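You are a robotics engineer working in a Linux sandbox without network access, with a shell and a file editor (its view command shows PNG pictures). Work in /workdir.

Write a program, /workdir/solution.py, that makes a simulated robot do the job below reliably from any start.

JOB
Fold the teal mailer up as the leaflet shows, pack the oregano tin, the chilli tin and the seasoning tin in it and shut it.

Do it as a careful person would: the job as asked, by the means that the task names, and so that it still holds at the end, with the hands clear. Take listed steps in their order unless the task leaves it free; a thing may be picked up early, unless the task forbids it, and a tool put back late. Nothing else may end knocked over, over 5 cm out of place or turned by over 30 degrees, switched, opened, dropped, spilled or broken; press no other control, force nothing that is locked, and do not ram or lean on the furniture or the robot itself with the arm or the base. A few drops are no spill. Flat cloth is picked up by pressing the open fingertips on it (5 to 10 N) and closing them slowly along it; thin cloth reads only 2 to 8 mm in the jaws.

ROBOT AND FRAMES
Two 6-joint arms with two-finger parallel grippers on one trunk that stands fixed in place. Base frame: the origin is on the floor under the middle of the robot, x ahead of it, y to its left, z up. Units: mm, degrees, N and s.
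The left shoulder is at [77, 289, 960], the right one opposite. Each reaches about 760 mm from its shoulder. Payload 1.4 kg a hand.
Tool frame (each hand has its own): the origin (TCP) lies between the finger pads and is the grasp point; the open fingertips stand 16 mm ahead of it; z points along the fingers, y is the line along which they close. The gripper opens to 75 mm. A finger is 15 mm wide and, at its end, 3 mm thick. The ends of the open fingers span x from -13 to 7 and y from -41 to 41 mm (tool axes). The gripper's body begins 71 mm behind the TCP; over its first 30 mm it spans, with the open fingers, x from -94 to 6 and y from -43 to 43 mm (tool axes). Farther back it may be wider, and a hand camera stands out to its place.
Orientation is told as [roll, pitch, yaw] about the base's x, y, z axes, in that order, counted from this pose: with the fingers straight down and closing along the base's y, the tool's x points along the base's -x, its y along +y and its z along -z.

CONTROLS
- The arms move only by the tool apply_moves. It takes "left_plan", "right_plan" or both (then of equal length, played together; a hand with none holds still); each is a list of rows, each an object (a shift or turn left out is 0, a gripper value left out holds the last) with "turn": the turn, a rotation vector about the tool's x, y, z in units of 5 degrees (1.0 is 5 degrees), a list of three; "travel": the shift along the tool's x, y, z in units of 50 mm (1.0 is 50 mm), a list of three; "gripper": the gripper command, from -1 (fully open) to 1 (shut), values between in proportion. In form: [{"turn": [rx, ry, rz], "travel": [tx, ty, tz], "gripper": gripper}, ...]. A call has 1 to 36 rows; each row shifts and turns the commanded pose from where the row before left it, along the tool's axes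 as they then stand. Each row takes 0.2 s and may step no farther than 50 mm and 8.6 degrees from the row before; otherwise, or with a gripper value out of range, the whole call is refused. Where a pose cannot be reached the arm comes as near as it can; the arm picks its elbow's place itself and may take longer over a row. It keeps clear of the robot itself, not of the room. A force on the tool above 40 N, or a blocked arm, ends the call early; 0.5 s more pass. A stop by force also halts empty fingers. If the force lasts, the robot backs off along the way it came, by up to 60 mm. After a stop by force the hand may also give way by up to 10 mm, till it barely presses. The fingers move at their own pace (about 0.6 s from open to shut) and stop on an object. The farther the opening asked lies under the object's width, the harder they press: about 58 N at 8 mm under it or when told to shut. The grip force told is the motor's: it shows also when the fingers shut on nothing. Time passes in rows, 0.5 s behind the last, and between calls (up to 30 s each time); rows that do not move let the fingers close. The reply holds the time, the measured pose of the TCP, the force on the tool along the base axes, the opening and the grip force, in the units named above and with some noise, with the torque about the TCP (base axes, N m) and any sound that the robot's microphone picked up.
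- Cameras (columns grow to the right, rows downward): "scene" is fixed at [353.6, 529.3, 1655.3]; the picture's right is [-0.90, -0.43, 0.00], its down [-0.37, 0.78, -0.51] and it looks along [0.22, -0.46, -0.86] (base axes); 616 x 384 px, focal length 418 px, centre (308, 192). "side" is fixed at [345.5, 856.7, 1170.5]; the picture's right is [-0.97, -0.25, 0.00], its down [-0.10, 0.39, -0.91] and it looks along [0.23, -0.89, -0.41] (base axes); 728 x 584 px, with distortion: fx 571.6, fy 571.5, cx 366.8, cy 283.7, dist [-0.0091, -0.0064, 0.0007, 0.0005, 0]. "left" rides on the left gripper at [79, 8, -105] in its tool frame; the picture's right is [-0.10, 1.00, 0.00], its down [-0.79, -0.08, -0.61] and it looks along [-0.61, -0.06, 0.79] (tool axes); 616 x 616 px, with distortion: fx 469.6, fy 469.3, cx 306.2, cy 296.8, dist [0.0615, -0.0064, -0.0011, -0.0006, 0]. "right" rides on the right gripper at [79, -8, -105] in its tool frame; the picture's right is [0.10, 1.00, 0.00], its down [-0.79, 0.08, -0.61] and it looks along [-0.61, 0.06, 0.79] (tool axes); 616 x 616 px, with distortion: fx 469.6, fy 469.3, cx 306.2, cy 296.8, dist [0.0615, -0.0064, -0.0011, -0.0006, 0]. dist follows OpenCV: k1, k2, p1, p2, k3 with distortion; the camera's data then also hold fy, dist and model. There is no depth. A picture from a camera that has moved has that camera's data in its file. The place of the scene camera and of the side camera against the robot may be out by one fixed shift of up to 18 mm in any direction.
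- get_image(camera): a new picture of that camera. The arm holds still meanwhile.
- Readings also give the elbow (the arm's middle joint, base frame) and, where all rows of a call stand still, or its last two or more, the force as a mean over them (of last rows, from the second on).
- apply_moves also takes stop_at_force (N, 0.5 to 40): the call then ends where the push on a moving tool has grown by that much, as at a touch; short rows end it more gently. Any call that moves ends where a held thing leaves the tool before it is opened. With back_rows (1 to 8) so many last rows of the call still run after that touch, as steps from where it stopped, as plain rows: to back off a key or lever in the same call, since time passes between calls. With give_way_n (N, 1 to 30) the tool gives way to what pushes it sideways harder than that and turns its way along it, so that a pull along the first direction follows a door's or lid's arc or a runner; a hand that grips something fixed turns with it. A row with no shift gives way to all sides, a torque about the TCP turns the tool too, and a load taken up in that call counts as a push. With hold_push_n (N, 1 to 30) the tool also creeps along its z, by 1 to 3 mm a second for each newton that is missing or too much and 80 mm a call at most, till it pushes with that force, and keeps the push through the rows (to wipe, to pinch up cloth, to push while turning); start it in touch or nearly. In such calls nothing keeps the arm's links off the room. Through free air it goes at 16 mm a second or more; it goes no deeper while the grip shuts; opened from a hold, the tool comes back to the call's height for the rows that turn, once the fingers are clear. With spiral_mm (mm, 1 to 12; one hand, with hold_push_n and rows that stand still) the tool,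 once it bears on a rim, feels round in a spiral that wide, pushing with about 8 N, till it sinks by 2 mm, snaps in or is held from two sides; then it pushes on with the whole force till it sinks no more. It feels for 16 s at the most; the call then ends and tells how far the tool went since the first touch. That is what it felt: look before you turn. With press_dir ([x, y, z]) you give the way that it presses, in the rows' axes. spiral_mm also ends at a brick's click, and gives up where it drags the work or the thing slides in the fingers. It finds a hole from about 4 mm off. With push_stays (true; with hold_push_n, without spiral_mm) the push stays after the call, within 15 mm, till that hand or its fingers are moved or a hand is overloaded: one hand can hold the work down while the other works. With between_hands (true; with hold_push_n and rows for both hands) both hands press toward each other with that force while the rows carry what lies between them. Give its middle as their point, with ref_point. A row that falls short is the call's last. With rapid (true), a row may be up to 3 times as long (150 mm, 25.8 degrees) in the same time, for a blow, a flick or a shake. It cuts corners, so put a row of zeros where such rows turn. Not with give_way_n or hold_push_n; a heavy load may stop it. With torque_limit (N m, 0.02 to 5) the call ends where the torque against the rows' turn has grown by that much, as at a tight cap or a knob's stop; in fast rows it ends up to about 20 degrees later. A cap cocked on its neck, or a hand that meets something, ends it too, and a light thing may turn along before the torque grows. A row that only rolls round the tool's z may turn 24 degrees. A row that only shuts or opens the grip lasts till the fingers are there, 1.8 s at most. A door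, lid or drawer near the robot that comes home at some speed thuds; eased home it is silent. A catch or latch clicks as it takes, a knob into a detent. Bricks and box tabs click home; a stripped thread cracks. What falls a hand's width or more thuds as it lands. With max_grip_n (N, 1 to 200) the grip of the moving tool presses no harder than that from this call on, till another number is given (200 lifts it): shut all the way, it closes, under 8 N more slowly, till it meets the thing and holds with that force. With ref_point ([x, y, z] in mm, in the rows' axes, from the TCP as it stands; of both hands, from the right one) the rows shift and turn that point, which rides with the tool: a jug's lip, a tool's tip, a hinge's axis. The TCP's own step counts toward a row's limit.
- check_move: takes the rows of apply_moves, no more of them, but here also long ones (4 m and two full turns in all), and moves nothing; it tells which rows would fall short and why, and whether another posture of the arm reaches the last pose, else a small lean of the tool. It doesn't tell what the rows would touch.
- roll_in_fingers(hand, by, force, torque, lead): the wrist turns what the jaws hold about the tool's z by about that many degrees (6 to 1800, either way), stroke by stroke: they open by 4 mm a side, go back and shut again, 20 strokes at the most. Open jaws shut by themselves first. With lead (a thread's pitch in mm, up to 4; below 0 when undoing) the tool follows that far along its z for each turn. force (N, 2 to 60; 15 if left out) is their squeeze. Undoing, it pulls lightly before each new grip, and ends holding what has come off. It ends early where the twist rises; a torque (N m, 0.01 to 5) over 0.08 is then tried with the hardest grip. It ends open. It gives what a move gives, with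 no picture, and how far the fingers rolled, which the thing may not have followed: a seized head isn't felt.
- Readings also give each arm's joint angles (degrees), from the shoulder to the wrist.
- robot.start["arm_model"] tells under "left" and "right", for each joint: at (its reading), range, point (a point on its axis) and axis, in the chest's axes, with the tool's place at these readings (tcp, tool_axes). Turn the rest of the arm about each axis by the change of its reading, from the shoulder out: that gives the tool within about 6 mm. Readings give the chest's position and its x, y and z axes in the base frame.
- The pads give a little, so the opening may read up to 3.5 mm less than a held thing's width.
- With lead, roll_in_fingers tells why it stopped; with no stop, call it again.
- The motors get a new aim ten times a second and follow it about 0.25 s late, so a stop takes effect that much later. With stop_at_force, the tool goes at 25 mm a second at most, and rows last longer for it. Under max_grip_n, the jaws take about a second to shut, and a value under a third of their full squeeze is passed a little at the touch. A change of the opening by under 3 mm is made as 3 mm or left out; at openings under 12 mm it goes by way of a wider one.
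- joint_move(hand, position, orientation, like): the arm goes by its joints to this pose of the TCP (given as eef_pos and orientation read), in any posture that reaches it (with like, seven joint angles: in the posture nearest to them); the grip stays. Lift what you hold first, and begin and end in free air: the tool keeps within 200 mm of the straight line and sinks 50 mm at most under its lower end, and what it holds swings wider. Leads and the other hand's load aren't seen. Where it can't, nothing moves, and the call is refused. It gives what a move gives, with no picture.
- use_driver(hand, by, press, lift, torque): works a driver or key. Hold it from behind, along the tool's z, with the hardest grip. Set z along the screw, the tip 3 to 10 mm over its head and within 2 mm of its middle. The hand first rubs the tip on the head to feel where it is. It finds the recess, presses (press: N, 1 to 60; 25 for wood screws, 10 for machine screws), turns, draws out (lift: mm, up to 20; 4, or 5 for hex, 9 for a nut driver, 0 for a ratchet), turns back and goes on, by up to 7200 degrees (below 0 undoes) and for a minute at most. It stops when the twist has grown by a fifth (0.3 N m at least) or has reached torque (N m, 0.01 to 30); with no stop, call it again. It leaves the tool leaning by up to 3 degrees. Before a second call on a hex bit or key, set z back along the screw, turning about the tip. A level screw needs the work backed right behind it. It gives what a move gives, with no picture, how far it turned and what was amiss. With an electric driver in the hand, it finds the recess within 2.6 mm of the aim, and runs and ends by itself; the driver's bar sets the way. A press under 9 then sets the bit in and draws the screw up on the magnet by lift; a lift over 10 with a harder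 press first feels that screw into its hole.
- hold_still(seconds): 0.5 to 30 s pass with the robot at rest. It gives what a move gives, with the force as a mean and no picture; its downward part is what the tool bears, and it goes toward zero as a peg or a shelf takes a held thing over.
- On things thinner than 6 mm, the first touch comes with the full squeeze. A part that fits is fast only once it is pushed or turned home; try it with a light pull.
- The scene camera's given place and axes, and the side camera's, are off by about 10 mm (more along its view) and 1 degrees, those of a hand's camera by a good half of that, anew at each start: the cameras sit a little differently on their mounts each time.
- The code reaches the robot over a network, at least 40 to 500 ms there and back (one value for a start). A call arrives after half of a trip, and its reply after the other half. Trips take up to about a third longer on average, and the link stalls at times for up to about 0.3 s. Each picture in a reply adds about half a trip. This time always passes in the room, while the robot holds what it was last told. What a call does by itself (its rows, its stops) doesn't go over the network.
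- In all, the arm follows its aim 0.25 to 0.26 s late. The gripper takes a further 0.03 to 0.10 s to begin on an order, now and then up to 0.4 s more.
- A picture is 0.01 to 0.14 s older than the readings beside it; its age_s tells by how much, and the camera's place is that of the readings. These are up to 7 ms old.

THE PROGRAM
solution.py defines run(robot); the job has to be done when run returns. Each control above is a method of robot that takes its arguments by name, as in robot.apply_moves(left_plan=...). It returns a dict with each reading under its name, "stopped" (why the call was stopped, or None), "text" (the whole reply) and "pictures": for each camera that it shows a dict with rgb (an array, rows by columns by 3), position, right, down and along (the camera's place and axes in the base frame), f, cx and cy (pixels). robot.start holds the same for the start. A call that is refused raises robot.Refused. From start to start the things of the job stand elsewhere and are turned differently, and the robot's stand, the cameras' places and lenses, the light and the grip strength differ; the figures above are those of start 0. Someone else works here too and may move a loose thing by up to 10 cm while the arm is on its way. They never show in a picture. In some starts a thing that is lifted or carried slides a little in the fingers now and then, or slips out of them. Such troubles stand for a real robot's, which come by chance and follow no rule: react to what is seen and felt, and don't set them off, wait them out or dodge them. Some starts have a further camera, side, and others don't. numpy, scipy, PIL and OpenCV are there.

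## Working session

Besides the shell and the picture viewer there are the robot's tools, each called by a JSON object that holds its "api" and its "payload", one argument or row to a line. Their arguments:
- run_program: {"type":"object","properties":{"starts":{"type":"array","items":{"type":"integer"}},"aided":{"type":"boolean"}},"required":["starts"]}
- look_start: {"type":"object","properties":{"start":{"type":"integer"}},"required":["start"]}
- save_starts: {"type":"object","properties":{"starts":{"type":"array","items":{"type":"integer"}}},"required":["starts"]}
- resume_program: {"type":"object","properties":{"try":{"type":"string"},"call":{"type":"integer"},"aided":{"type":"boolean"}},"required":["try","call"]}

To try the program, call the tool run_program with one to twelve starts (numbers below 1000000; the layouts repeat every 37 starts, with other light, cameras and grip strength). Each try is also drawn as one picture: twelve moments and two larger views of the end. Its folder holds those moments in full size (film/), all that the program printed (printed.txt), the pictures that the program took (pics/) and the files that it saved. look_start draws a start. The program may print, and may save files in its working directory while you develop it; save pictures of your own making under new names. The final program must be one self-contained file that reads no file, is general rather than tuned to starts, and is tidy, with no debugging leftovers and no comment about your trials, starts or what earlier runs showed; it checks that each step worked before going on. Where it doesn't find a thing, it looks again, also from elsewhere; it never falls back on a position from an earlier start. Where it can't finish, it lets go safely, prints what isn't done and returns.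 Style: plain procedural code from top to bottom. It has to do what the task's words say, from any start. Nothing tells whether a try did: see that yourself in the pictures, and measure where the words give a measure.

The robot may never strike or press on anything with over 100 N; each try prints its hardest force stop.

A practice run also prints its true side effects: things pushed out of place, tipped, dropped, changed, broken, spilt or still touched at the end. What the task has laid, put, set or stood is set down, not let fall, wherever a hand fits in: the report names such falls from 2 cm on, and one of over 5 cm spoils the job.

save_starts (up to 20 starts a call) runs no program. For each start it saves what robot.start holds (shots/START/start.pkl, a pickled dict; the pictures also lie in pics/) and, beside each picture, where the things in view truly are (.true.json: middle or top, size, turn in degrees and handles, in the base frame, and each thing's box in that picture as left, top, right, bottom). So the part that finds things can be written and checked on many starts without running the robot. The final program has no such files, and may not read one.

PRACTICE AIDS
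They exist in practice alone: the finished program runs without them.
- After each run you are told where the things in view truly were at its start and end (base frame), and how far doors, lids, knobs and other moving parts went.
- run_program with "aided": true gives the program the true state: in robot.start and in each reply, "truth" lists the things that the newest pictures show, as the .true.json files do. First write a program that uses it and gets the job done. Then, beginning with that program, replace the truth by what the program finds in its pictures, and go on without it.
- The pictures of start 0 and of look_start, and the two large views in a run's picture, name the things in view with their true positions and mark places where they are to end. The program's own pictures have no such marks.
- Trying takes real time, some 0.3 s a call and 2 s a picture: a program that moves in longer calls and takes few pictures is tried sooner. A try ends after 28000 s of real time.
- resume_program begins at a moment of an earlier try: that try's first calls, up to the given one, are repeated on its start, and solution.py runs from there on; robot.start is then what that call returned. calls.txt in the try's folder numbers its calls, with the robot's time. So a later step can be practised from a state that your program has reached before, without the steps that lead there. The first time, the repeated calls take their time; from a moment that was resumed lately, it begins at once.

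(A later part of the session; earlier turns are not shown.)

```bash
cd /workdir && sed -n 500,950p /tmp/tidy.py
```

```text
FINGER = [(0, 0, 14), (-4, 1, 0), (4, 4, -14), (-24, 4, -14), (4, 8, -38), (-43, 8, -38), (-68, 11, -54)]
HAND_BALLS = [(x, y, -77, 15) for x in (-81, -44, -7) for y in (-32, 0, 32)] + [(-44, 0, z, 33) for z in (-115, -155, -195)] \
    + [(20, 0, -130, 9), (50, 0, -125, 9), (89, 0, -118, 26)]


def mailer_frame(place=None):
    x, y, yaw = S['place'] if place is None else place
    return A(x, y, TABLE), Rz(yaw)


def in_room(point, axes, at=TIP, place=None):
    """The TCP pose that puts the tool's point 'at' on a point of the mailer's frame."""
    origin, F = mailer_frame(place)
    return origin + F @ (np.array(point, float) - axes @ at), F @ axes


def tip_now(hand, at=TIP, force=(0, 0, 0)):
    """Where a point of the tool is now while it pushes with a force, and the tool's axes, in the mailer's frame."""
    origin, F = mailer_frame()
    p, R = bearing(hand, *true_pose(hand, *reading(hand)), -F @ force, at, False)
    return F.T @ (p + R @ at - origin), F.T @ R


def margin(hand, p, R):
    """How much room a TCP pose leaves to the arm's limits, the robot's body and the table; below 0 it is not to be had."""
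    points = p[..., None, :] + HAND_POINTS @ np.swapaxes(R, -1, -2)
    tilt = turn(S['error'][hand][21:24])
    own = lambda point: shoulder(hand) + (point - shoulder(hand) - S['error'][hand][18:21]) @ tilt
    body = ((own(points) - (174, 0, 800))[..., ::2] * (.5, -.5)).max(-1)
    return np.minimum(inverse(hand, own(p), tilt.T @ R)[1], np.minimum(body, (points[..., 2] - TABLE - 5) * 2).min(-1))


def call(control, **arguments):
    """Uses one of the robot's controls, and notes what was heard meanwhile."""
    reply = getattr(S['robot'], control)(**arguments)
    S['heard'] += reply['text']
    if control != 'get_image':
        S['reply'] = reply
    return reply


def rows_along(start, aims):
    """The rows that take a hand from a pose through others, each with its grip."""
    return [{'travel': (R0.T @ (p - p0) / 50).tolist(), 'turn': (turn_of(R0.T @ R) / 5).tolist(), **({} if grip is None else {'gripper': float(grip)})}
            for (p0, R0, *_), (p, R, grip) in zip([start] + aims, aims)]


def steps_between(start, end, step, swing):
    return max(np.linalg.norm(end[0] - start[0]) / step, np.linalg.norm(turn_of(start[1].T @ end[1])) / swing)


def move(plans, step=25., swing=6., **options):
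    """Plays lists of (position, axes, grip[, rows]) in the room's frame, one list a hand, all in step; tells whether it got through.

    It goes on after a row that falls only a little short.
    """
    for hand, plan in plans.items():
        clear_the_way(hand, plan, 3)
    aims = {h: [S['aim'][h]] for h in plans}
    for k in range(max(map(len, plans.values()))):
        goals = {h: plan[min(k, len(plan) - 1)] for h, plan in plans.items()}
        ends = {h: reading_for(h, *goal[:2]) for h, goal in goals.items()}
        count = int(np.ceil(max(max(steps_between(aims[h][-1], ends[h], step, swing), *goals[h][3:], 1) for h in plans) - 1e-6))
        for h in plans:
            (p, R), (end, axes) = aims[h][-1][:2], ends[h]
            aims[h] += [(p + share * (end - p), R @ turn(share * turn_of(R.T @ axes)), goals[h][2]) for share in np.linspace(0, 1, count + 1)[1:]]
    aims = {h: own[1:] for h, own in aims.items()}
    while any(aims.values()):
        left = max(map(len, aims.values()))
        size = int(np.ceil(left / np.ceil(left / 36)))
        reply = call('apply_moves', **{h + '_plan': rows_along(S['aim'][h], aims[h][:size]) for h in plans}, **options)
        short = {h: int(row) for h, row in re.findall(r'(left|right) hand out of reach.*?row (\d+)', reply['text']) if h in plans}
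        size = min(short.values(), default=size)
        S['aim'].update({h: aims[h][size - 1][:2] for h in plans})
        S['aim'].update({h: reading(h) for h in (HANDS if reply['stopped'] else short)})
        if reply['stopped'] or any(steps_between(S['aim'][h], aims[h][size - 1], 45 - step, 8.5 - swing) > 1 for h in short):
            return False
        aims = {h: own[size:] for h, own in aims.items()}
    return True


def bearing(hand, p, R, force, at=TIP, motors=True, torque=(0, 0, 0)):
    """The pose to aim at so that the soft arm, held up at p and R, pushes with a force at a point of the tool."""
    q = inverse(hand, p, R)[0]
    p0, R0, points, axes = forward(hand, q)
    give = S['error'][hand][12:18].clip(0) + motors * np.degrees(1 / STIFFNESS)
    p1, R1 = forward(hand, q + (np.cross(axes, p0 + R0 @ at - points) @ force + axes @ torque) / 1000 * give)[:2]
    return p + p1 - p0, R1 @ R0.T @ R


def step_to(point, axes, grip=None, rows=1, force=(0, 0, 0), at=TIP, torque=(0, 0, 0)):
    """A waypoint in the mailer's frame: where the tool's point 'at' goes, and the force it is to push with there."""
    return {'point': np.array(point, float), 'axes': axes, 'grip': grip, 'rows': rows, 'force': np.array(force, float), 'at': at, 'torque': torque}


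def sweep(plans, **options):
    """Moves the hands through their waypoints, in step."""
    F = mailer_frame()[1]
    return move({h: [(*bearing(h, *in_room(w['point'], w['axes'], w['at']), F @ w['force'], w['at'], True, F @ w['torque']), w['grip'], w['rows'])
                     for w in plan] for h, plan in plans.items()}, **options)


def hover(hand, point, axes, grip=SHUT, at=TIP):
    """Brings a hand to where its work begins, in the mailer's frame."""
    fly(hand, *in_room(point, axes, at), grip)
    if np.linalg.norm(tip_now(hand, at)[0] - point) > 30:
        raise GiveUp('the %s hand does not get to the mailer' % hand)


def arm_balls(hand, p, R, width):
    """Centres and radii of balls that cover a hand, its forearm and the motor that stands out from its wrist, for TCP poses."""
    local = np.array([(x, s * (width / 2 + thick), z, 3) for s in (-1, 1) for x, thick, z in FINGER] + HAND_BALLS)
    q = inverse(hand, p, R)[0][..., None]
    ahead, pitch = X * cos(q[..., 0, :]) - Y * sin(q[..., 0, :]) * SIDE[hand], q[..., 1:4, :].sum(-2) - 90
    elbow = shoulder(hand) + ahead * (20 + 264 * sin(q[..., 1, :])) + Z * 264 * cos(q[..., 1, :])
    wrist = p - R @ WRIST_TO_TCP
    motor = np.linspace(wrist, wrist + 64 * (ahead * sin(pitch) + Z * cos(pitch)), 3, axis=-2)[..., 1:, :]
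    forearm = np.linspace(wrist - 74 * (ahead * cos(pitch) - Z * sin(pitch)), elbow, 5, axis=-2)
    return np.concatenate([p[..., None, :] + local[:, :3] @ np.swapaxes(R, -1, -2), forearm, motor], -2), np.r_[local[:, 3], [42] * 5, 33, 33]


def arm_gap(hand, p, R, width):
    """How far an arm stays, at TCP poses, from where the robot would stop it for the other arm."""
    other, (balls, radii) = OTHER[hand], arm_balls(hand, p, R, width)
    return np.min([(np.linalg.norm(balls - centre, axis=-1) - radii).min(-1) - radius - 25
                   for centre, radius in zip(*arm_balls(other, *true_pose(other, *reading(other)), S['reply'][other + '_width']))], 0)


def clearance(hand, p, R, width=None):
    """How far an arm stays, at TCP poses, from the mailer, from other things, from the other arm and from its own limits."""
    width, (origin, F) = S['reply'][hand + '_width'] if width is None else width, mailer_frame()
    balls, radii = arm_balls(hand, p, R, width)
    card = cKDTree(np.concatenate([FACES[name] @ turned.T + shift for name, (turned, shift) in panel_poses(S['angles']).items()]))
    things = np.minimum(np.maximum(room_at(balls), balls[..., 2] - TABLE - 25), room_at(balls, np.inf))
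    gaps = (np.minimum(card.query((balls - origin) @ F)[0], things) - radii).min(-1)
    return np.minimum(np.minimum(gaps, arm_gap(hand, p, R, width)), 2.5 * margin(hand, p, R))


def flight(hand, p, R, attempt):
    """Poses on a clear way to a pose: off the start, across with the wrist's joints turning evenly, and onto the goal.

    Both corners of the way are shifted and tilted at random, ever closer round the best so far, until it is clear.
    """
    p0, R0 = true_pose(hand, *S['aim'][hand])
    q0, q1 = inverse(hand, p0, R0)[0], inverse(hand, p, R)[0]
    across = np.r_[[0] * 6, np.linspace(0, 1, int(max(np.linalg.norm(p - p0) / 25, abs(q1 - q0).max() / 6)) + 3), [1] * 6][:, None]
    aside = np.minimum(np.minimum(np.arange(len(across)), np.arange(len(across))[::-1]) / 6, 1)[:, None]
    even = np.array([forward(hand, q)[1] for q in q0 + across * (q1 - q0)])
    random, corners, best = np.random.default_rng(0), np.zeros((1, 2, 6)), 0
    for tries, size, rise in ((1, 0, 0), (150, 45, 45), (300, 100, 50), *((150, size, 0) for size in (60, 45, 30, 20, 12)))[attempt:]:
        shifts = random.normal(size=(tries, 2, 6)) * size * (1, 1, 1, .12, .12, .12) + (0, 0, rise, 0, 0, 0)
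        corners = corners[best] + shifts * (np.arange(tries) + rise > 0)[:, None, None]
        detours = aside * np.c_[1 - across, across] @ corners
        ways = p0 + across * (p - p0) + detours[..., :3]
        turns = Rotation.from_rotvec(detours[..., 3:].reshape(-1, 3), degrees=True).as_matrix().reshape(tries, -1, 3, 3) @ even
        clear = clearance(hand, ways, turns)
        gone = np.cumsum(np.linalg.norm(np.diff(ways, axis=1, prepend=ways[:, :1]), axis=-1), 1)
        wanted = np.minimum(np.minimum(clear[:, :1] + .15 * gone, clear[:, -1:] + .15 * (gone[:, -1:] - gone)) - 2, 18)
        lack = (wanted - clear).max(1).clip(0)
        best = np.argmin(lack + .01 * gone[:, -1])
        if lack[best] < 3:
            break
    return list(zip(ways[best], turns[best]))[6:-6] + [(p, R)] * (size > 0)


def clear_the_way(hand, poses, gap):
    """Parks the other hand if it has only been looking and is within a gap of these poses."""
    S['idle'].discard(hand)
    if OTHER[hand] in S['idle'] and arm_gap(hand, *(np.array([pose[k] for pose in poses]) for k in (0, 1)), 40).min() < gap:
        park(OTHER[hand])


def fly(hand, p, R, grip=None):
    """Goes to a pose through free air, and once more by a wider way if the hand did not get there."""
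    for attempt in range(3):
        clear_the_way(hand, [(p, R)], np.inf if attempt else 25)
        move({hand: [(*pose, grip) for pose in flight(hand, p, R, attempt)]}, step=40., swing=8.3)
        S['aim'][hand], aim = reading(hand), S['aim'][hand]
        there, axes = true_pose(hand, *reading(hand))
        if np.linalg.norm(there - p) < 12 and np.linalg.norm(turn_of(axes.T @ R)) < 4:
            S['aim'][hand] = aim
            return True
    return False


def park(hand, grip=None):
    """Takes a hand out of the way, to its own side."""
    return fly(hand, A(300, 40 + 440 * SIDE[hand], TABLE + 200), tool_axes(lean(X, 15), -X), grip)


# ---------------------------------------------------------------- looking

# How far the mailer's place and turn may be off after it was pushed about.
ASTRAY = 15., 6.


def snap(camera):
    """A new view: the picture, where its camera truly is, and how far that may be off."""
    pic = colours(dict(call('get_image', camera=camera)['pictures'][camera]))
    if camera not in HANDS:
        return (pic, *camera_pose(pic), (15., 1.5))
    eye, axes = camera_pose(pic)
    pic['mount'] = S['mount'][camera]
    R = axes @ pic['mount'][1].T
    pic['reading'] = eye - R @ pic['mount'][0], R
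    return hand_view(camera, pic)


def hand_view(hand, pic):
    return (pic, *mounted(pic, true_pose(hand, *pic['reading']), S['error'][hand]), (1., .25))


def mounted(pic, pose, error):
    """The pose of a hand's camera when the TCP has this pose."""
    p, R = pose
    return p + R @ (pic['mount'][0] + error[24:27]), R @ turn(error[27:30]) @ pic['mount'][1]


def fingertip_pixel(pics, error):
    """Where the end of the shut fingers stands out against the card, or None."""
    u, v = np.int32(pixels(pics[0], tip_in_camera(pics[0], error)))
    finger = np.mean([~pic['card'][v - 25:v + 30, u - 30:u + 31] for pic in pics], 0) > .7
    rows = np.flatnonzero(finger.sum(1) >= 4)
    if len(pics) < 5 or not len(rows) or not 3 < rows[0] < 45:
        return None
    return A(u - 30 + np.nonzero(finger[rows[0] + 1:rows[0] + 5])[1].mean(), v - 25 + rows[0] - .5)


def tip_in_camera(pic, error):
    eye, axes = mounted(pic, (np.zeros(3), np.eye(3)), error)
    return (A(4.8, 0, 15.5) - eye) @ axes


def solve_arm(hand, shots):
    """The arm's errors that best explain where its camera was found in pictures of the blank, and what is left over."""
    pics = [pic for pic, _ in shots]
    postures = [posture(hand, *pic['reading']) for pic in pics]
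    weights = [np.linalg.inv(np.linalg.cholesky(fit['cov'][3:, 3:] + np.diag([.5] * 3 + [.1] * 3) ** 2)) for _, fit in shots]
    tip = fingertip_pixel(pics, S['error'][hand])

    def residuals(error):
        parts = []
        for (pic, fit), (q, torques), weight in zip(shots, postures, weights):
            eye, axes = mounted(pic, erring_pose(hand, q, torques, error), error)
            parts.append(weight @ np.r_[fit['cameras'][0][0] - eye, turn_of(fit['cameras'][0][1] @ axes.T)])
        if tip is not None:
            parts.append(pixels(pics[0], tip_in_camera(pics[0], error)) - tip)
        return np.r_[np.concatenate(parts), (error - ERROR_MEAN) / ERROR_SIZE]

    result = least_squares(residuals, S['error'][hand], x_scale=ERROR_SIZE, loss='soft_l1', f_scale=2., max_nfev=8)
    return result.x, np.sqrt((result.fun[:6 * len(shots)].reshape(-1, 6) ** 2).mean(1))


def camera_from_blank(view, spread):
    """Fits a camera's pose to the flat blank at its known place; None if the picture does not bear that out."""
    pic, eye, axes, _ = view
    best = fit_mailer([(pic, eye, axes, spread)], S['place'], {}, slack=(.01, .01), reaches=(30, 20, 12, 7, 4, 3))
    if best['good'] < .75 * best['seen']:
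        _, x, y, yaw = match_blank([view], S['place'][:2], 70, S['place'][2] + np.arange(-10, 11, 2), 4.)
        back = Rz(S['place'][2] - yaw)
        moved = (pic, mailer_frame()[0] + back @ (eye - A(x, y, TABLE)), back @ axes, spread)
        best = max(best, fit_mailer([moved], S['place'], {}, slack=(.01, .01), reaches=(20, 12, 7, 4, 3, 3)), key=lambda f: f['score'])
    return best if best['good'] > max(60, .7 * best['seen']) else None


def viewpoints(hand, count=5000):
    """Random poses over the flat blank that the arm can take, and from which its camera sees much of the rim."""
    random, (origin, F) = np.random.default_rng(0), mailer_frame()
    p = origin + random.uniform((-170, -170, 65), (170, 170, 170), (count, 3))
    toward, slant, around = random.uniform((-180, 0, -110), (180, 45, 110), (count, 3)).T[..., None]
    around = around + atan(*(shoulder(hand) - origin)[1::-1])
    R = tool_axes(lean(X * cos(toward) + Y * sin(toward), slant), X * cos(around) + Y * sin(around))
    eye, sight = p + R @ (79, 0, -105), R @ (-.45, 0, .89)
    spot = (eye + sight * (TABLE - eye[:, 2:]) / np.minimum(sight[:, 2:], -.01) - origin) @ F
    points = p[:, None] + HAND_POINTS @ np.swapaxes(R, 1, 2)
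    sees = (sight[:, 2] < -.6) & (abs(spot[:, 0]) < 150) & (abs(spot[:, 1] - 65) < 135)
    free = (points[..., 0].max(1) < origin[0] + 190) & (points[..., 2].min(1) > TABLE + 60) & (margin(hand, p, R) > 12)
    return list(zip(p[sees & free], R[sees & free]))


def calibration_poses(hand, count):
    """A tour of viewpoints that are as unlike each other as the arm allows."""
    pool = [(p, R, inverse(hand, p, R)[0] * (2, 2, 1.5, 1, 1.3, .7)) for p, R in viewpoints(hand)]
    if len(pool) < count:
        raise GiveUp('the %s hand cannot look at the blank' % hand)
    chosen = [max(pool, key=lambda c: c[0][2] - 150 * (c[1] @ (-.45, 0, .89))[2])]
    while len(chosen) < count:
        chosen.append(max(pool, key=lambda c: min(np.linalg.norm(c[2] - d[2]) for d in chosen)))
    tour = [chosen.pop(0)]
    while chosen:
        tour.append(chosen.pop(int(np.argmin([np.linalg.norm(c[2] - tour[-1][2]) for c in chosen]))))
    return [pose[:2] for pose in tour]


def calibrate(hand, count=12):
    """Learns how the arm and its camera are off by looking at the flat blank from many sides; tells whether the pictures agree."""
    shots, S['error'][hand] = [], ERROR_MEAN.copy()
    for pose in calibration_poses(hand, count):
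        fly(hand, *pose, SHUT)
        view = snap(hand)
        fit = camera_from_blank(view, (25., 5.) if len(shots) < 3 else (12., 4.))
        if fit:
            shots.append((view[0], fit))
            S['error'][hand], misfit = solve_arm(hand, shots)
    if len(shots) < .7 * count or (misfit > 2.5).sum() > 2:
        return False
    S['error'][hand] = solve_arm(hand, [shot for shot, off in zip(shots, misfit) if off <= 2.5])[0]
    S['pictures'][hand] = [pic for pic, _ in shots]
    return True


def begin(robot):
    S.clear()
    S.update(robot=robot, reply=robot.start, heard='', idle=set(), angles={}, tins={}, pictures={}, slips={h: [] for h in HANDS},
             error={h: ERROR_MEAN.copy() for h in HANDS}, aim={h: reading(h, robot.start) for h in HANDS}, mount={})
    for hand in HANDS:
        if hand in robot.start.get('pictures', {}):
            (p, R), (eye, axes) = reading(hand), camera_pose(robot.start['pictures'][hand])
            S['mount'][hand] = R.T @ (eye - p), R.T @ axes


def best_fit(views, place, guesses, free, slack):
    """The fit to edges and outline that comes out best, starting from each guess."""
    fits = []
    for guess in guesses:
        matched = match_outline(views, place, guess, free)
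        for angles in (guess, matched) if strain(matched, guess, free) else [guess]:
            fit = fit_mailer(views, place, angles, free, slack)
            fit['mismatch'] = mismatch(views, fit['place'], fit['angles'])
            fit['score'] -= .1 * fit['mismatch'] + strain(fit['angles'], guess, free)
            fit['fine'] = fit['good'] > max(25, .55 * fit['seen']) and fit['mismatch'] < 700 * len(views)
            fits.append(fit)
    return max(fits, key=lambda f: f['score'])


def believe(views, free, guesses, slack):
    """Corrects the mailer's place and the free creases by these views; tells whether they showed those most in doubt."""
    guesses = [{**S['angles'], **guess} for guess in guesses]
    fit = best_fit(views, S['place'], guesses, free, slack)
    if not fit['fine']:
        fit = best_fit(views, S['place'], [fit['angles']], {**dict.fromkeys(list(PANELS)[1:], 3.), **free}, slack)
    if (slack == ASTRAY or not fit['fine']) and 'holder' not in S:
        fit = max(fit, *(best_fit(views, match_place(views, S['place'], guess), [guess], free, ASTRAY) for guess in guesses), key=lambda f: f['score'])
    if not fit['fine']:
        return False
    if 'holder' in S:
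        (holder, point, axes, force), (old, F), (new, G) = S['holder'], mailer_frame(), mailer_frame(fit['place'])
        S['holder'] = holder, G.T @ (old + F @ point - new), G.T @ F @ axes, force
    S['place'], S['angles'] = fit['place'], fit['angles']
    return all(fit['doubt'][name] < .75 * size for name, size in free.items() if size >= 8)


def look(hand, free={}, guesses=({},), slack=(4., 1.5)):
    """Looks at the mailer from where the hand is."""
    return believe([snap(hand)], free, guesses, slack)


def inspect(hand, target, sight, free={}, guesses=({},), slack=(4., 1.5), distance=350., above=True):
    """Looks at a point of the mailer along a direction, for creases also from above, and from elsewhere if that does not tell."""
    views, pairs = [], bool(free) and above
    asides = (-3 * Z - .5 * Y, .6 * Y, -Z + .5 * Y, -.5 * Y) if above else (.3 * Y, .25 * Z, -.25 * Y)
    for attempt, aside in enumerate((0 * Z, *asides)):
        origin, F = mailer_frame()
        survey(hand, origin + F @ target, F @ (unit(sight) + aside), distance + 15 * attempt)
        views = views[-1:] * pairs + [snap(hand)]
        if len(views) > pairs and believe(views, free, guesses, slack):
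            return views[-1]
    raise GiveUp('the mailer does not look as it should')


def survey(hand, target, sight, distance=340., grip=SHUT):
    """Brings a hand's camera to look at a point of the room, as nearly along a direction as the arms allow."""
    random = np.random.default_rng(0)
    sights = unit(unit(sight) + random.normal(0, .22, (3000, 3)))
    R = tool_axes(sights, random.normal(size=(3000, 3))) @ Ry(24)
    p = target - distance * random.uniform(.85, 1.15, (3000, 1)) * sights - R @ (79, 0, -105)
    turning = abs(inverse(hand, p, R)[0] - inverse(hand, *reading(hand))[0]).max(1)
    best = np.argmax(.5 * np.minimum(clearance(hand, p, R), 30) + 25 * sights @ unit(sight) - .015 * turning)
    fly(hand, p[best], R[best], grip)
    S['idle'].add(hand)


def opening(width):
    """The gripper's command for an opening."""
    return np.clip(1 - width / 37.5, OPEN, SHUT)


def fingertip(axes, width, toward):
    """The end of the finger that lies farther toward a direction, in the tool's frame."""
    return TIP + A(0, (width / 2 + 1) * np.sign(axes[:, 1] @ toward), 0)


def hold(hand, w, force=18):
    """Presses the mailer on the table with the shut fingertips."""
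    point, axes = w['point'], w['axes']
    hover(hand, point + 60 * Z, axes)
    sweep({hand: [step_to(point + 8 * Z, axes), step_to(point, axes, rows=2), step_to(point, axes, rows=4, force=-force * Z)]})
    S['holder'] = hand, point, axes, force


def braced(hand, plan, **options):
    """Moves one hand through its waypoints while the hand that holds the mailer pushes back against it."""
    def against(w):
        _, point, axes, press = S['holder']
        force = -.7 * w['force'] * (1, 1, 0)
        return step_to(point, axes, force=force - press * Z, torque=np.cross(w['point'] - point, force) * (0, 0, 'rest' in S))

    return sweep({hand: plan, **({OTHER[hand]: [against(w) for w in plan]} if 'holder' in S else {})}, **options)


def given(point):
    """How far a point of the mailer has gone along with the fingers that grip it."""
    if 'rest' not in S:
        return np.zeros(3)
    (p0, R0), (p1, R1), F = S['rest'], reading(S['holder'][0]), mailer_frame()[1]
    return 1.3 * (F.T @ (p1 - p0) + np.cross(F.T @ np.radians(turn_of(R1 @ R0.T)), point - S['holder'][1]))


def let_go(height=90):
    """Lifts the hand that holds the mailer."""
    hand, point, axes, _ = S.pop('holder')
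    sweep({hand: [step_to(point + 4 * Z, axes, rows=4), step_to(point + height * Z, axes)]})


# ---------------------------------------------------------------- moving the mailer about

CELL = 5.
GRID = A(500, 80), 600
CELLS = GRID[0] + np.dstack(np.meshgrid(*[np.arange(-GRID[1], GRID[1] + 1, CELL)] * 2))


def room_at(points, height=0.):
    """How far points are, seen from above, from anything on the table that reaches their height; low things are lowest at their rims."""
    index = np.int32(np.clip(np.round((points[..., :2] - GRID[0] + GRID[1]) / CELL), 0, len(CELLS) - 1))
    anything, tall = S['room'][:, index[..., 1], index[..., 0]]
    return np.minimum(anything + 4 * np.maximum(height - 12, 0), tall)


def set_room(taken, tall):
    depth = lambda layer: cv2.distanceTransform(np.uint8(layer), cv2.DIST_L2, 5) * CELL
    S['room'] = np.array([depth(~layer) - depth(layer) for layer in (taken, tall)])


def map_room(views):
    """Maps the table's near edge and what stands on the table: all that has not the colour of the table round the blank."""
    outline = cKDTree(placed(S['place'], np.concatenate(list(FACES.values())))).query(CELLS)[0]
    bare = seen = 0
    for own in views.values():
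        tints, clear = [], []
        for pic, eye, axes, _ in own:
            rgb = cv2.GaussianBlur(np.float32(pic['rgb']), (0, 0), 1.5) + 1
```

```bash
cd /workdir && sed -n 950,1420p /tmp/tidy.py
```

```text
            rgb = cv2.GaussianBlur(np.float32(pic['rgb']), (0, 0), 1.5) + 1
            laid = lambda layer: top_view(pic, eye, axes, layer, *GRID, CELL, TABLE)
            tints.append(laid(np.log(rgb[..., ::2] / rgb[..., 1:2])))
            clear.append((laid(1 - pic['robot']) > .99) & (np.linalg.norm(CELLS - eye[:2], axis=-1) < 2.2 * (eye[2] - TABLE)))
        tints, clear = np.array(tints), np.array(clear)
        table = np.median(tints[clear & (outline > 15) & (outline < 60) & (CELLS[..., 0] > S['place'][0])], 0)
        bare = bare + (clear & (np.linalg.norm(tints - table, axis=-1) < .55 * np.linalg.norm(table))).sum(0)
        seen = seen + clear.sum(0)
    free = bare > .4 * seen
    x, known = CELLS[0, :, 0], (seen > 0) & (outline > 15) & (abs(CELLS[..., 1] - 150) < 400)
    S['edge'] = x[(x < S['place'][0]) & ((free & known).sum(0) < .5 * known.sum(0) + 2)].max()
    tins = np.min([np.linalg.norm(CELLS - spot, axis=-1) for spot in S['tins'].values()], 0, initial=np.inf)
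    taken = np.uint8(~free & (outline > 15) & (x > S['edge'] + 15) | (tins < 40))
    _, patches, sizes, _ = cv2.connectedComponentsWithStats(cv2.morphologyEx(taken, cv2.MORPH_OPEN, np.ones((4, 4), np.uint8)))
    taken = (patches > 0) & (sizes[patches, cv2.CC_STAT_AREA] > (60 / CELL) ** 2)
    set_room(taken | (x < 100), taken & (x > S['place'][0] + 120) & (tins > 100))


def placed(places, points):
    """Where points of the mailer's frame lie on the table for each of many places."""
    c, s = cos(places[..., 2:]), sin(places[..., 2:])
    return np.stack([places[..., :1] + c * points[..., 0] - s * points[..., 1], places[..., 1:2] + s * points[..., 0] + c * points[..., 1]], -1)


def card_points(angles, every=3):
    """The corners of all panels and points along their rims, in the mailer's frame."""
    return np.concatenate([np.r_[PANELS[name][3], EDGES[name][0][::every, :2]] @ R.T[:2] + t for name, (R, t) in panel_poses(angles).items()])


def room_for(places, points):
    """How much room the mailer has at each of many places, to other things and to the table's edge."""
    return np.minimum(room_at(placed(places, points), points[:, 2]).min(-1), places[..., 0] - S['edge'] - 60)


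def reach(hand, places, plan):
    """The least room to its limits that a hand has along waypoints, for each of many places of the mailer."""
    c, s, zero = cos(places[:, 2]), sin(places[:, 2]), np.zeros(len(places))
    F = np.stack([c, -s, zero, s, c, zero, zero, zero, zero + 1], -1).reshape(-1, 3, 3)
    least = np.inf
    for w in plan:
        p, R = np.c_[places[:, :2], zero + TABLE] + F @ (w['point'] - w['axes'] @ w['at']), F @ w['axes']
        points = p[:, None] + np.r_[HAND_POINTS, [w['at']]] @ np.swapaxes(R, 1, 2)
        room = room_at(points, points[..., 2] - TABLE).min(-1)
        least = np.minimum(least, np.minimum(margin(hand, p, R), room))
    return least


PLACES = np.stack(np.meshgrid(np.arange(260, 581, 15.), np.arange(0, 381, 15.), np.arange(-130, 25, 7.)), -1).reshape(-1, 3)


def fitness(places, plans):
    """The least room that the mailer and the hands with these waypoints have, for each of many places."""
    return np.min([room_for(places, card_points(S['angles'], 5))] + [reach(hand, places, plan) for hand, plan in plans.items()], 0)


def apart(places, goal):
    return np.hypot(*(places[..., :2] - goal[:2]).T).T + 2.2 * abs(wrap(places[..., 2] - goal[2]))


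def pushes():
    """Pushes on the flat blank's rim: the point, its outward normal, and the blank's places on the way, in its own frame."""
    points, normals, cut = (np.concatenate([EDGES[name][k][1::3] for name in PANELS]) for k in range(3))
    outlines = [np.float32(panel[3]) for panel in PANELS.values()]
    outside = lambda p: -max(cv2.pointPolygonTest(outline, tuple(p), True) for outline in outlines)
    centre, radius = A(0, 48), 160.
    found = []
    for point, normal in zip(points[cut, :2], normals[cut, :2]):
        if outside(point + 24 * normal) > 22 and all(abs(outside(point + 8 * normal + s * normal[::-1] * (1, -1)) - 8) < 1.5 for s in (-14, 14)):
            for slant in (-25, 0, 25):
                force, arm = -Rz(slant)[:2, :2] @ normal, point - centre
                spin = (arm[0] * force[1] - arm[1] * force[0]) / radius ** 2 + 1e-7
                speed = np.linalg.norm(force + spin * A(-arm[1], arm[0]))
                pivot = centre + A(-force[1], force[0]) / spin
                yaws = np.degrees(spin / speed) * np.arange(0, 201, 20.)
                found.append((point, normal, np.array([[*(pivot - Rz(yaw)[:2, :2] @ pivot), yaw] for yaw in yaws])))
    return map(np.array, zip(*found))


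def pushing_pose(hand, places, point, normal, side, off=4., height=0.):
    """The TCP poses with the shut fingers' flat side at a point of the rim, leaning along the rim where the reach needs it."""
    level = lambda xy: np.concatenate([xy, 0 * xy[..., :1]], -1)
    tip = level(placed(places, (point + off * normal)[..., None, :])[..., 0, :]) + (TABLE + height) * Z
    out = level(placed(places * (0, 0, 1), normal[..., None, :])[..., 0, :])
    along, arm = np.cross(Z, out), level((tip - shoulder(hand))[..., :2])
    far = np.clip((np.linalg.norm(arm, axis=-1, keepdims=True) - 420) / 250, 0, .35)
    R = tool_axes(-Z - .12 * out + far * along * (along * unit(arm)).sum(-1, keepdims=True), side * along)
    return tip - R @ TIP, R


def best_push(goal, hands=HANDS):
    """The first of up to three pushes that bring the flat blank nearest to a place."""
    points, normals, ways = pushes()
    rim = card_points({}, 4)
    least = min(8, room_for(S['place'], rim))
    beam, best = [(S['place'], None, 0.)], (apart(S['place'], goal), None)
    for depth in range(3):
        ends = []
        for place, first, spent in beam:
            places = np.dstack([placed(place, ways[..., :2].reshape(-1, 2)).reshape(*ways.shape[:2], 2), place[2] + ways[..., 2]])
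            fine = room_for(places, rim) >= least
            for hand, side in ((h, s) for h in hands for s in (1, -1)):
                p, R = pushing_pose(hand, places, points[:, None], normals[:, None], side, 10.)
                able = fine & (room_at(p) > 25) & (p[..., 0] > S['edge'] + 8) & (margin(hand, p, R) > 6)
                costs = np.where(np.minimum.accumulate(able, 1), apart(places, goal), np.inf)
                costs = costs[:, 1:] + spent + 12 + .6 * np.arange(len(ways[0]) - 1)
                costs[sum(np.linalg.norm(points - point, axis=1) < 40 for point in S['slips'][hand]) > 1] = np.inf
                for k in np.argsort(costs, None)[:100]:
                    i, j = np.unravel_index(k, costs.shape)
                    ends.append((costs[i, j], places[i, j + 1], first or (hand, points[i], normals[i], side, places[i, :j + 2]), spent + 12 + .6 * j))
        beam = []
        for cost, place, first, spent in sorted(ends, key=lambda end: end[0]):
            if cost < best[0]:
                best = cost, first
            if np.isfinite(cost) and len(beam) < 14 and all(apart(place, other[0]) > 45 for other in beam):
                beam.append((place, first, spent))
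    return best[1]


def push(hand, point, normal, side, way):
    """Pushes the flat blank by its rim with the shut fingertips, which slide on the table: the harder, the oftener they have slipped off."""
    def pose(place, off, height, press=0., drag=0.):
        force = -press * Z - drag * Rz(place[2]) @ A(*normal, 0)
        return (*bearing(hand, *pushing_pose(hand, place, point, normal, side, off, height), force), SHUT)

    press = min(2.5 + 2 * len(S['slips'][hand]), 7)
    if hand == 'right':
        park('left')
    fly(hand, *pose(way[0], 12, 50)[:2], SHUT)
    move({hand: [pose(way[0], 12, 8), (*pose(way[0], 12, 0, press + 1.5), 3)] + [(*pose(place, 3, 0, press, 1 + press / 2), 2) for place in way]
          + [(*pose(way[-1], 12, 3), 3), pose(way[-1], 18, 60)]})
    S['place'] = A(*way[-1][:2], wrap(way[-1][2]))
    if hand == 'right':
        park('right')
    see_blank()
    if apart(S['place'], way[0]) < .5 * apart(way[-1], way[0]) - 10:
        S['slips'][hand].append(point)


def find_blank():
    """Finds the flat blank in all cameras, and then more exactly from above."""
    _, x, y, yaw = match_blank([snap(camera) for camera in ('scene', 'left', 'right')], (420, 120), 300, np.arange(-180, 180, 5), 8.)
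    S['place'] = A(x, y, yaw)
    beyond = CELLS[..., 0] > placed(S['place'], card_points({}))[:, 0].max() - 15
    set_room(beyond, beyond)
    park('right', SHUT)
    fly('left', A(min(x, 400) - 20, y, TABLE + 200), tool_axes(lean(X, 5), -X), SHUT)
    view = (*snap('left')[:3], (12., 3.))
    _, x, y, yaw = match_blank([view], S['place'][:2], 100, yaw + np.arange(-16, 17, 2), 4.)
    fit = fit_mailer([view], A(x, y, yaw), {})
    S['place'] = fit['place']
    return fit['good'] > max(60, .6 * fit['seen'])


def see_blank(hand='left'):
    inspect(hand, A(0, 50, 0), Rz(-S['place'][2]) @ A(.25, 0, -1), slack=ASTRAY, distance=400.)


def level_out(hands):
    """Turns and shifts the picture of the room so that these arms' feet are, on the whole, where they ought to be."""
    yaw = np.mean([S['error'][hand][23] for hand in hands])
    feet = {hand: Rz(-yaw) @ (shoulder(hand) + S['error'][hand][18:21]) - shoulder(hand) for hand in hands}
    shift = np.mean(list(feet.values()), 0) * (1, 1, 0)
    for hand in hands:
        S['error'][hand][18:24] = *(feet[hand] - shift), *turn_of(Rz(-yaw) @ turn(S['error'][hand][21:24]))
    S['place'] = A(*(Rz(-yaw) @ mailer_frame()[0] - shift)[:2], S['place'][2] - yaw)
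    return True


def look_round(hand, spots):
    """Looks at these spots of the table; gives those views, after the ones that the arm was calibrated with."""
    for spot in spots:
        survey(hand, A(*spot, TABLE), A((spot[0] - 280) / 600, 0, -1), 400.)
        S['pictures'][hand].append(snap(hand)[0])
    return [hand_view(hand, pic) for pic in S['pictures'].pop(hand)]


def draw_blank_nearer():
    """Pushes the blank toward the right arm with the left hand."""
    map_room({'left': look_round('left', ((560, 450), (580, 130), (400, -100)))})
    see_blank()
    places = PLACES[room_for(PLACES, card_points({}, 5)) > 10]
    stroke = len(places) and best_push(places[np.argmin(apart(places, A(390, 150, S['place'][2])))], ['left'])
    if stroke:
        push(*stroke)


def get_bearings():
    """Calibrates both arms on the blank, anew if it was moved meanwhile, and maps the table and the tins."""
    for attempt in range(6):
        S['error'] = {hand: ERROR_MEAN.copy() for hand in HANDS}
        if find_blank() and calibrate('left') and level_out(['left']):
            if len(viewpoints('right')) < 70 - 25 * attempt:
                draw_blank_nearer()
            elif park('left') and calibrate('right') and level_out(HANDS):
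                park('right')
                place = S['place']
                see_blank()
                if apart(S['place'], place) < 7:
                    break
        park('left')
    else:
        raise GiveUp('the blank is not found')
    views = {}
    for hand, spots in (('left', ((580, 130), (560, 450), (300, 450))), ('right', ((300, -150), (450, -280), (600, -130)))):
        views[hand] = look_round(hand, spots)
        park(hand)
    for name in TINS:
        spot, score = max((match_tin(view, name, A(500, -180), 300) for view in views['right'][-3:]), key=lambda match: match[1])
        if score > .24:
            S['tins'][name] = spot
    map_room(views)


def lay_out():
    """Pushes the flat blank to a place where the hands can raise its back and front walls."""
    plans = wall_plans()
    scores = fitness(PLACES, plans)
    liking = np.minimum(scores, 24) - .015 * apart(PLACES, S['place'])
    see_blank()
    for attempt in range(24):
        goal, room = PLACES[np.argmax(liking)], fitness(S['place'][None], plans)[0]
        if room > min(10, scores.max() - 3) - attempt / 3:
            return
        stroke = best_push(goal)
        if stroke:
            push(*stroke)
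        else:
            liking[apart(PLACES, goal) < 25] -= 10
    if room < -3:
        raise GiveUp('the blank cannot be pushed to where there is room')


# ---------------------------------------------------------------- folding

def on(name, angles, x, y, off=0.):
    """Where a point of a panel is, 'off' above its outer face, when the creases have these angles."""
    R, t = panel_poses({**S['angles'], **angles})[name]
    return R @ A(x, y, off - CARD / 2) + t


def inward(name, angles):
    """The direction in which a panel's inner face looks."""
    return panel_poses({**S['angles'], **angles})[name][0][:, 2]


def bending(goal, count):
    """Even steps from the creases' present angles to those of a goal."""
    return [{crease: S['angles'].get(crease, 0.) * (1 - share) + angle * share for crease, angle in goal.items()}
            for share in np.linspace(0, 1, count + 1)]


def sprung(goal):
    """Guesses of where creases have come to rest that were to be bent to a goal."""
    return [{}] + [{crease: keep * (angle - 12 * np.sign(angle)) for crease, angle in goal.items()} for keep in (.2, .4, .55, .7)]


def chain(back, lid, tuck):
    return {'back': back, 'lid': lid, 'tuck': tuck}


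def prising_path(goal, force):
    """The way of an open finger that lifts the tuck flap by its edge: from under it or, where it lies flat, by friction."""
    edge = on('tuck', {}, -35, 292)
    depth = 0 if edge[2] < 4 else min(edge[2] - 1, 16)
    start, down, force = (edge, -1.5 * Z * (edge[2] < 12), 2.5) if depth else (edge * (1, 1, 0), -5 * Z, force)

    def step(point, rows, push=(0, 0, 0), tilt=0.):
        axes = Rx(-45 if depth else -min(10 + tilt, 50)) @ tool_axes(lean(X, 28), -X)
        return step_to(point - depth * (Y + Z), axes, opening(32), rows, push, fingertip(axes, 32, Y) + 5 * X)

    path = [step(start + (0, depth + 11, z), rows, push) for z, rows, push in ((45, 1, 0 * Z), (8, 1, 0 * Z), (0, 4, down))] + [step(start, 8, down - force * Y)]
    stages = bending(goal, 8)
    for angles in stages + ([sprung(goal)[3]] if depth else stages[6:1:-2]):
        point, tilt = on('tuck', angles, -35, 292) + start - edge, sum(angles.values())
        path.append(step(point, 2, Rx(tilt) @ (0, -force, tilt / 30), tilt))
    return path + [step(point, 4, tilt=tilt), step(point + (2 * depth + 25) * Y, 3, tilt=tilt)]


def prise():
    """Lifts the lid with its tuck flap off the table, until it stays so high that a hand can go under it."""
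    goal = chain(19, 18, 5)
    for attempt in range(8):
        w = prising_path(goal, 0)[0]
        hover('left', w['point'], w['axes'], w['grip'], w['at'])
        look('left', chain(6., 6., 4.), sprung(goal) + [chain(0, 0, 0)], (6., 2.))
        gap = on('tuck', {}, -35, 292)[2]
        if gap > 30:
            return
        goal = chain(19, 18, 5) if gap < 4 else chain(30 + attempt, 27 + attempt, 4)
        braced('left', prising_path(goal, 8 + attempt % 3))
    raise GiveUp('the lid does not lift off the table')


def lever_lid(x=-40, slew=35):
    """Goes under the raised tuck flap and swings the lid up on a taut path, which bends the back wall more than the lid."""
    axes = lambda angle: Rz(slew) @ tool_axes(lean(-Y, angle), -X)
    edge, goal = on('tuck', {}, x, 292), chain(80, 36, 3)
    ahead = Rz(slew) @ -Y
    depth = min(edge[2] - 9, 42)
    tip = edge + depth * (ahead - Z) - 3 * Z
    behind = tip - (depth + 25) * ahead
    hover('left', behind + 50 * Z, axes(42))
    plan = [step_to(behind, axes(50)), step_to(tip, axes(50), rows=3)]
    for share, angles in zip(np.linspace(0, 1, 8), bending(goal, 7)):
        normal, along = inward('tuck', angles), unit(on('tuck', angles, x, 292) - on('tuck', angles, x, 240))
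        slope = atan(along[2], along[1])
        point = on('tuck', angles, tip[0], 292 - 1.3 * depth, -3) if slope > 50 else on('tuck', angles, x, 292) + tip - edge
        plan.append(step_to(point, axes(np.interp(slope, (30, 80), (50, 35))), rows=3, force=(1 + share) * (normal + .6 * along)))
    back = [step_to(w['point'] - 8 * unit(w['force']), w['axes'], rows=2) for w in plan[:3:-1]]
    return plan + back, goal


def swing(hand, path, most, shift=0 * Z):
    """Pushes a flap through waypoints, correcting force and aim by how the fingertip keeps up; gives the aim's last shift."""
    extra = 0.
    for w in path:
        expected, normal = np.linalg.norm(w['force']), unit(w['force'])
        force = np.clip(expected + extra, 0, most)
        braced(hand, [{**w, 'point': w['point'] + shift, 'force': force * normal}])
        miss = w['point'] + given(w['point']) - tip_now(hand, w['at'], force * normal)[0]
        extra = force - expected + np.clip(.18 * miss @ normal, -.9, .9)
        shift = np.clip(shift + np.clip(.5 * (miss - miss @ normal * normal), -2.5, 2.5), -9, 9)
    return shift


def wall_path(name, x, angles, load=1.):
    """The way of a fingertip on the outer face of the front or back wall."""
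    sign, reach = (1, 110) if name == 'back' else (-1, 106)
    return [step_to(np.maximum(on(name, {name: angle}, x, sign * reach, -2), (-999, -999, 4)),
                    tool_axes(lean(-sign * Y, np.interp(angle, (50, 80, 110, 135, 155), (52, 42, 50, 50, 33))), -X), rows=2,
                    force=load * (2.3 + angle / 21 + .4 * max(angle - 132, 0)) * inward(name, {name: angle})) for angle in angles]


def overfold(hand, name, x, start, end=155, most=24):
    """Folds the front or back wall far over and holds it there, so that it springs back to upright."""
    if name == 'back' or start > 25:
        braced(hand, wall_path(name, x, [start - 20], 0))
    swing(hand, wall_path(name, x, np.r_[np.arange(start, 128, 11), np.linspace(133, end, 6)]), most)
    call('hold_still', seconds=12)
    way = wall_path(name, x, np.linspace(end, 70, 6), 0)
    braced(hand, way + [step_to(way[-1]['point'] * (1, 2.1, .8), way[-1]['axes'])])


def tip_back(hand):
    """Tips the mailer onto its back edge by pressing on the standing lid, until the other hand sees its front in the air."""
    axes, start = TIPPING, dict(S['angles'])
    point = lambda swung: on('tuck', {**start, 'floor': swung}, -35, 268, 5)
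    hover(hand, point(-10) + 50 * Z, axes)
    sweep({hand: [step_to(point(-10), axes)]})
    swung, more, place = 0, 3 * np.clip((start['back'] - 59) // 3, 3, 7), S['place']
    for _ in range(3):
        sweep({hand: [step_to(point(angle), axes, rows=2) for angle in np.arange(swung, swung + more + 1, 3)]})
        swung += more
        if S['angles'].get('floor', 0) > 3:
            break
        guesses = [{'floor': tilt, 'back': start['back'] - swung + tilt} for tilt in np.arange(0, swung, 4.)]
        look(OTHER[hand], {'floor': 3., 'back': 5., 'lid': 3.}, guesses)
        more, S['place'] = 6, S['place'] if apart(S['place'], place) < 15 else place
        if S['angles'].get('floor', 0) > 7:
            break
    return [step_to(point(angle), axes, rows=2) for angle in np.arange(swung, -11, -5)] + [step_to(point(-10) + 50 * Z, axes)]


TIPPING = tool_axes(lean(A(1, .2, 0), 25), -X)
HOLD_RIGHT, HOLD_LEFT = step_to((-30, -22, 2), tool_axes(lean(A(.45, .9, 0), 37), -X)), step_to((-35, 10, 2), tool_axes(lean(-Y, 8), -X))
BEHIND = step_to((-70, 205, 16), Rz(25) @ tool_axes(lean(-Y, 55), -X))
BEFORE = [step_to((-30, y, z), tool_axes(lean(Y, 50), -X), rows=rows) for y, z, rows in ((-165, 30, 1), (-150, 5, 1), (-108, 5, 3))]


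def wall_plans():
    """The farthest waypoints of both hands in raising the back and the front wall."""
    left = prising_path(chain(30, 27, 4), 0)[::4]
    left += [step_to(point, Rz(35) @ tool_axes(lean(-Y, rake), -X)) for point, rake in (((-52, 325, 3), 50), ((-25, 230, 110), 45), ((-25, 10, 190), 35))]
    left += [step_to((-35, y, z), TIPPING) for y, z in ((100, 250), (205, 150))]
    return {'left': left + [HOLD_LEFT, BEHIND] + wall_path('back', -45, (35, 90, 150)),
            'right': [HOLD_RIGHT, {**HOLD_RIGHT, 'point': HOLD_RIGHT['point'] - 25 * X}] + BEFORE + wall_path('front', -30, (20, 90, 150))}


def raise_back_wall():
    """Lifts the lid off the table, then goes behind the back wall and folds it up."""
    free = chain(6., 8., 4.)
    park('left')
    hold('right', HOLD_RIGHT)
    for attempt in range(6):
        if S['angles'].get('back', 0) > 74:
            return let_go(30)
        if S['angles'].get('back', 0) < 24:
            prise()
            plan, goal = lever_lid()
            braced('left', plan)
            S['angles'].update(sprung(goal)[3])
            inspect('left', A(0, 130, 60), A(.6, -.1, -.8), free, sprung(goal) + [dict.fromkeys(goal, 3)])
            continue
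        hover('left', BEHIND['point'], BEHIND['axes'])
        start = dict(S['angles'])
        overfold('left', 'back', -45, start['back'], 153.3 + attempt)
        S['angles'].update({'back': 82, 'lid': -10, 'back ear L': -10, 'back ear R': -10})
        inspect('left', A(0, 70, 80), A(.6, .25, -.75), {**free, 'back ear L': 5., 'back ear R': 5.},
                [{'back': back, 'lid': lid} for back in (65, 82) for lid in (-25, -5, 15)] + [start, {'back': 90, 'lid': -20, 'back ear L': -35, 'back ear R': -35}])
    raise GiveUp('the back wall does not stand')


def raise_front_wall():
    """Tips the mailer back, puts a finger under the front wall and folds it up."""
    for attempt in range(5):
        start = S['angles'].get('front', 0)
        if start > 70:
            return
        hover('right', BEFORE[0]['point'], BEFORE[0]['axes'])
        if start < 25:
            way_back = tip_back('left')
            sweep({'right': BEFORE[1:]})
            sweep({'left': way_back})
            S['angles']['floor'] = 0
        hold('left', HOLD_LEFT)
        overfold('right', 'front', -30, max(start, 20), 153.5 + attempt)
        let_go()
        park('right')
        S['angles'].update({'front': 82, 'front ear L': -6, 'front ear R': -6})
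        inspect('left', A(0, 0, 40), A(.35, .1, -.9), {'front': 6., 'back': 4., 'lid': 4., 'front ear L': 5., 'front ear R': 5.},
                [{'front': angle} for angle in (0, 25, 50, 70, 85)] + [{'front': 90, 'front ear L': -32, 'front ear R': -32}], (8., 3.))
    raise GiveUp('the front wall does not stand')


# ---------------------------------------------------------------- the ears and the side walls

def holding_path(point, axes):
    """Where a hand that grips a wall at a point comes from, where it is, and where it aims when it presses down."""
    return [step_to(point + 60 * Z, axes), step_to(point, axes), step_to(point - 50 * axes[:, 2] * (1, 1, 0), axes)]


def gripping_path(hand, wall):
    """How a hand takes the front wall, there also upright, or the side wall at its own end."""
    s = -SIDE[hand]
    if wall == 'side':
        return holding_path(A(95 * s, -18, 40), tool_axes(lean(Y, 36), -Y))
    x, slant = (62, 32) if wall == 'front' else (30, 5)
    return holding_path(A(x * s, -59, 38), tool_axes(lean(-s * X, slant), s * X))


def follow_holder():
    """Takes the mailer's place from where the hand that holds it has got to."""
    hand, point, axes, force = S['holder']
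    tip, now = tip_now(hand, force=-force * Z)
    spin, (origin, F) = turn_of(now @ axes.T)[2], mailer_frame()
    S['place'] = np.r_[(origin + F @ (tip - Rz(spin) @ point))[:2], S['place'][2] + spin]
    S['rest'] = reading(hand)


def grip_wall(hand, wall):
    """Takes a standing wall between the fingers; the other hand then lets go of the mailer."""
    path = gripping_path(hand, wall)
    point, axes = path[1]['point'], path[1]['axes']
    thinnest, thickest = (6, 13) if wall == 'side' else (.8, 6)
    if 'holder' in S:
        make_way(hand, [path])
    for _ in range(4):
        top = point if wall == 'side' else on('front', {}, point[0], -112, CARD / 2) * (1, 1, 0) + point[2] * Z
        place = S['place']
        hover(hand, top + 60 * Z, axes, opening(40))
        if 'holder' not in S and look(hand, slack=(2., .7)) and apart(S['place'], place) > 14:
            continue
        sweep({hand: [step_to(top, axes, rows=5), step_to(point, axes, opening(16), rows=4), step_to(point, axes, SHUT, rows=4)]})
        if thinnest < S['reply'][hand + '_width'] < thickest:
            break
        sweep({hand: [step_to(point, axes, opening(40), rows=4), step_to(point + 60 * Z, axes)]})
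        look_side(hand, {'front': 3.})
    else:
        raise GiveUp('the %s wall cannot be gripped' % wall)
    miss = (tip_now(hand)[0] - point) * (1, 1, 0)
    if 'holder' in S:
```

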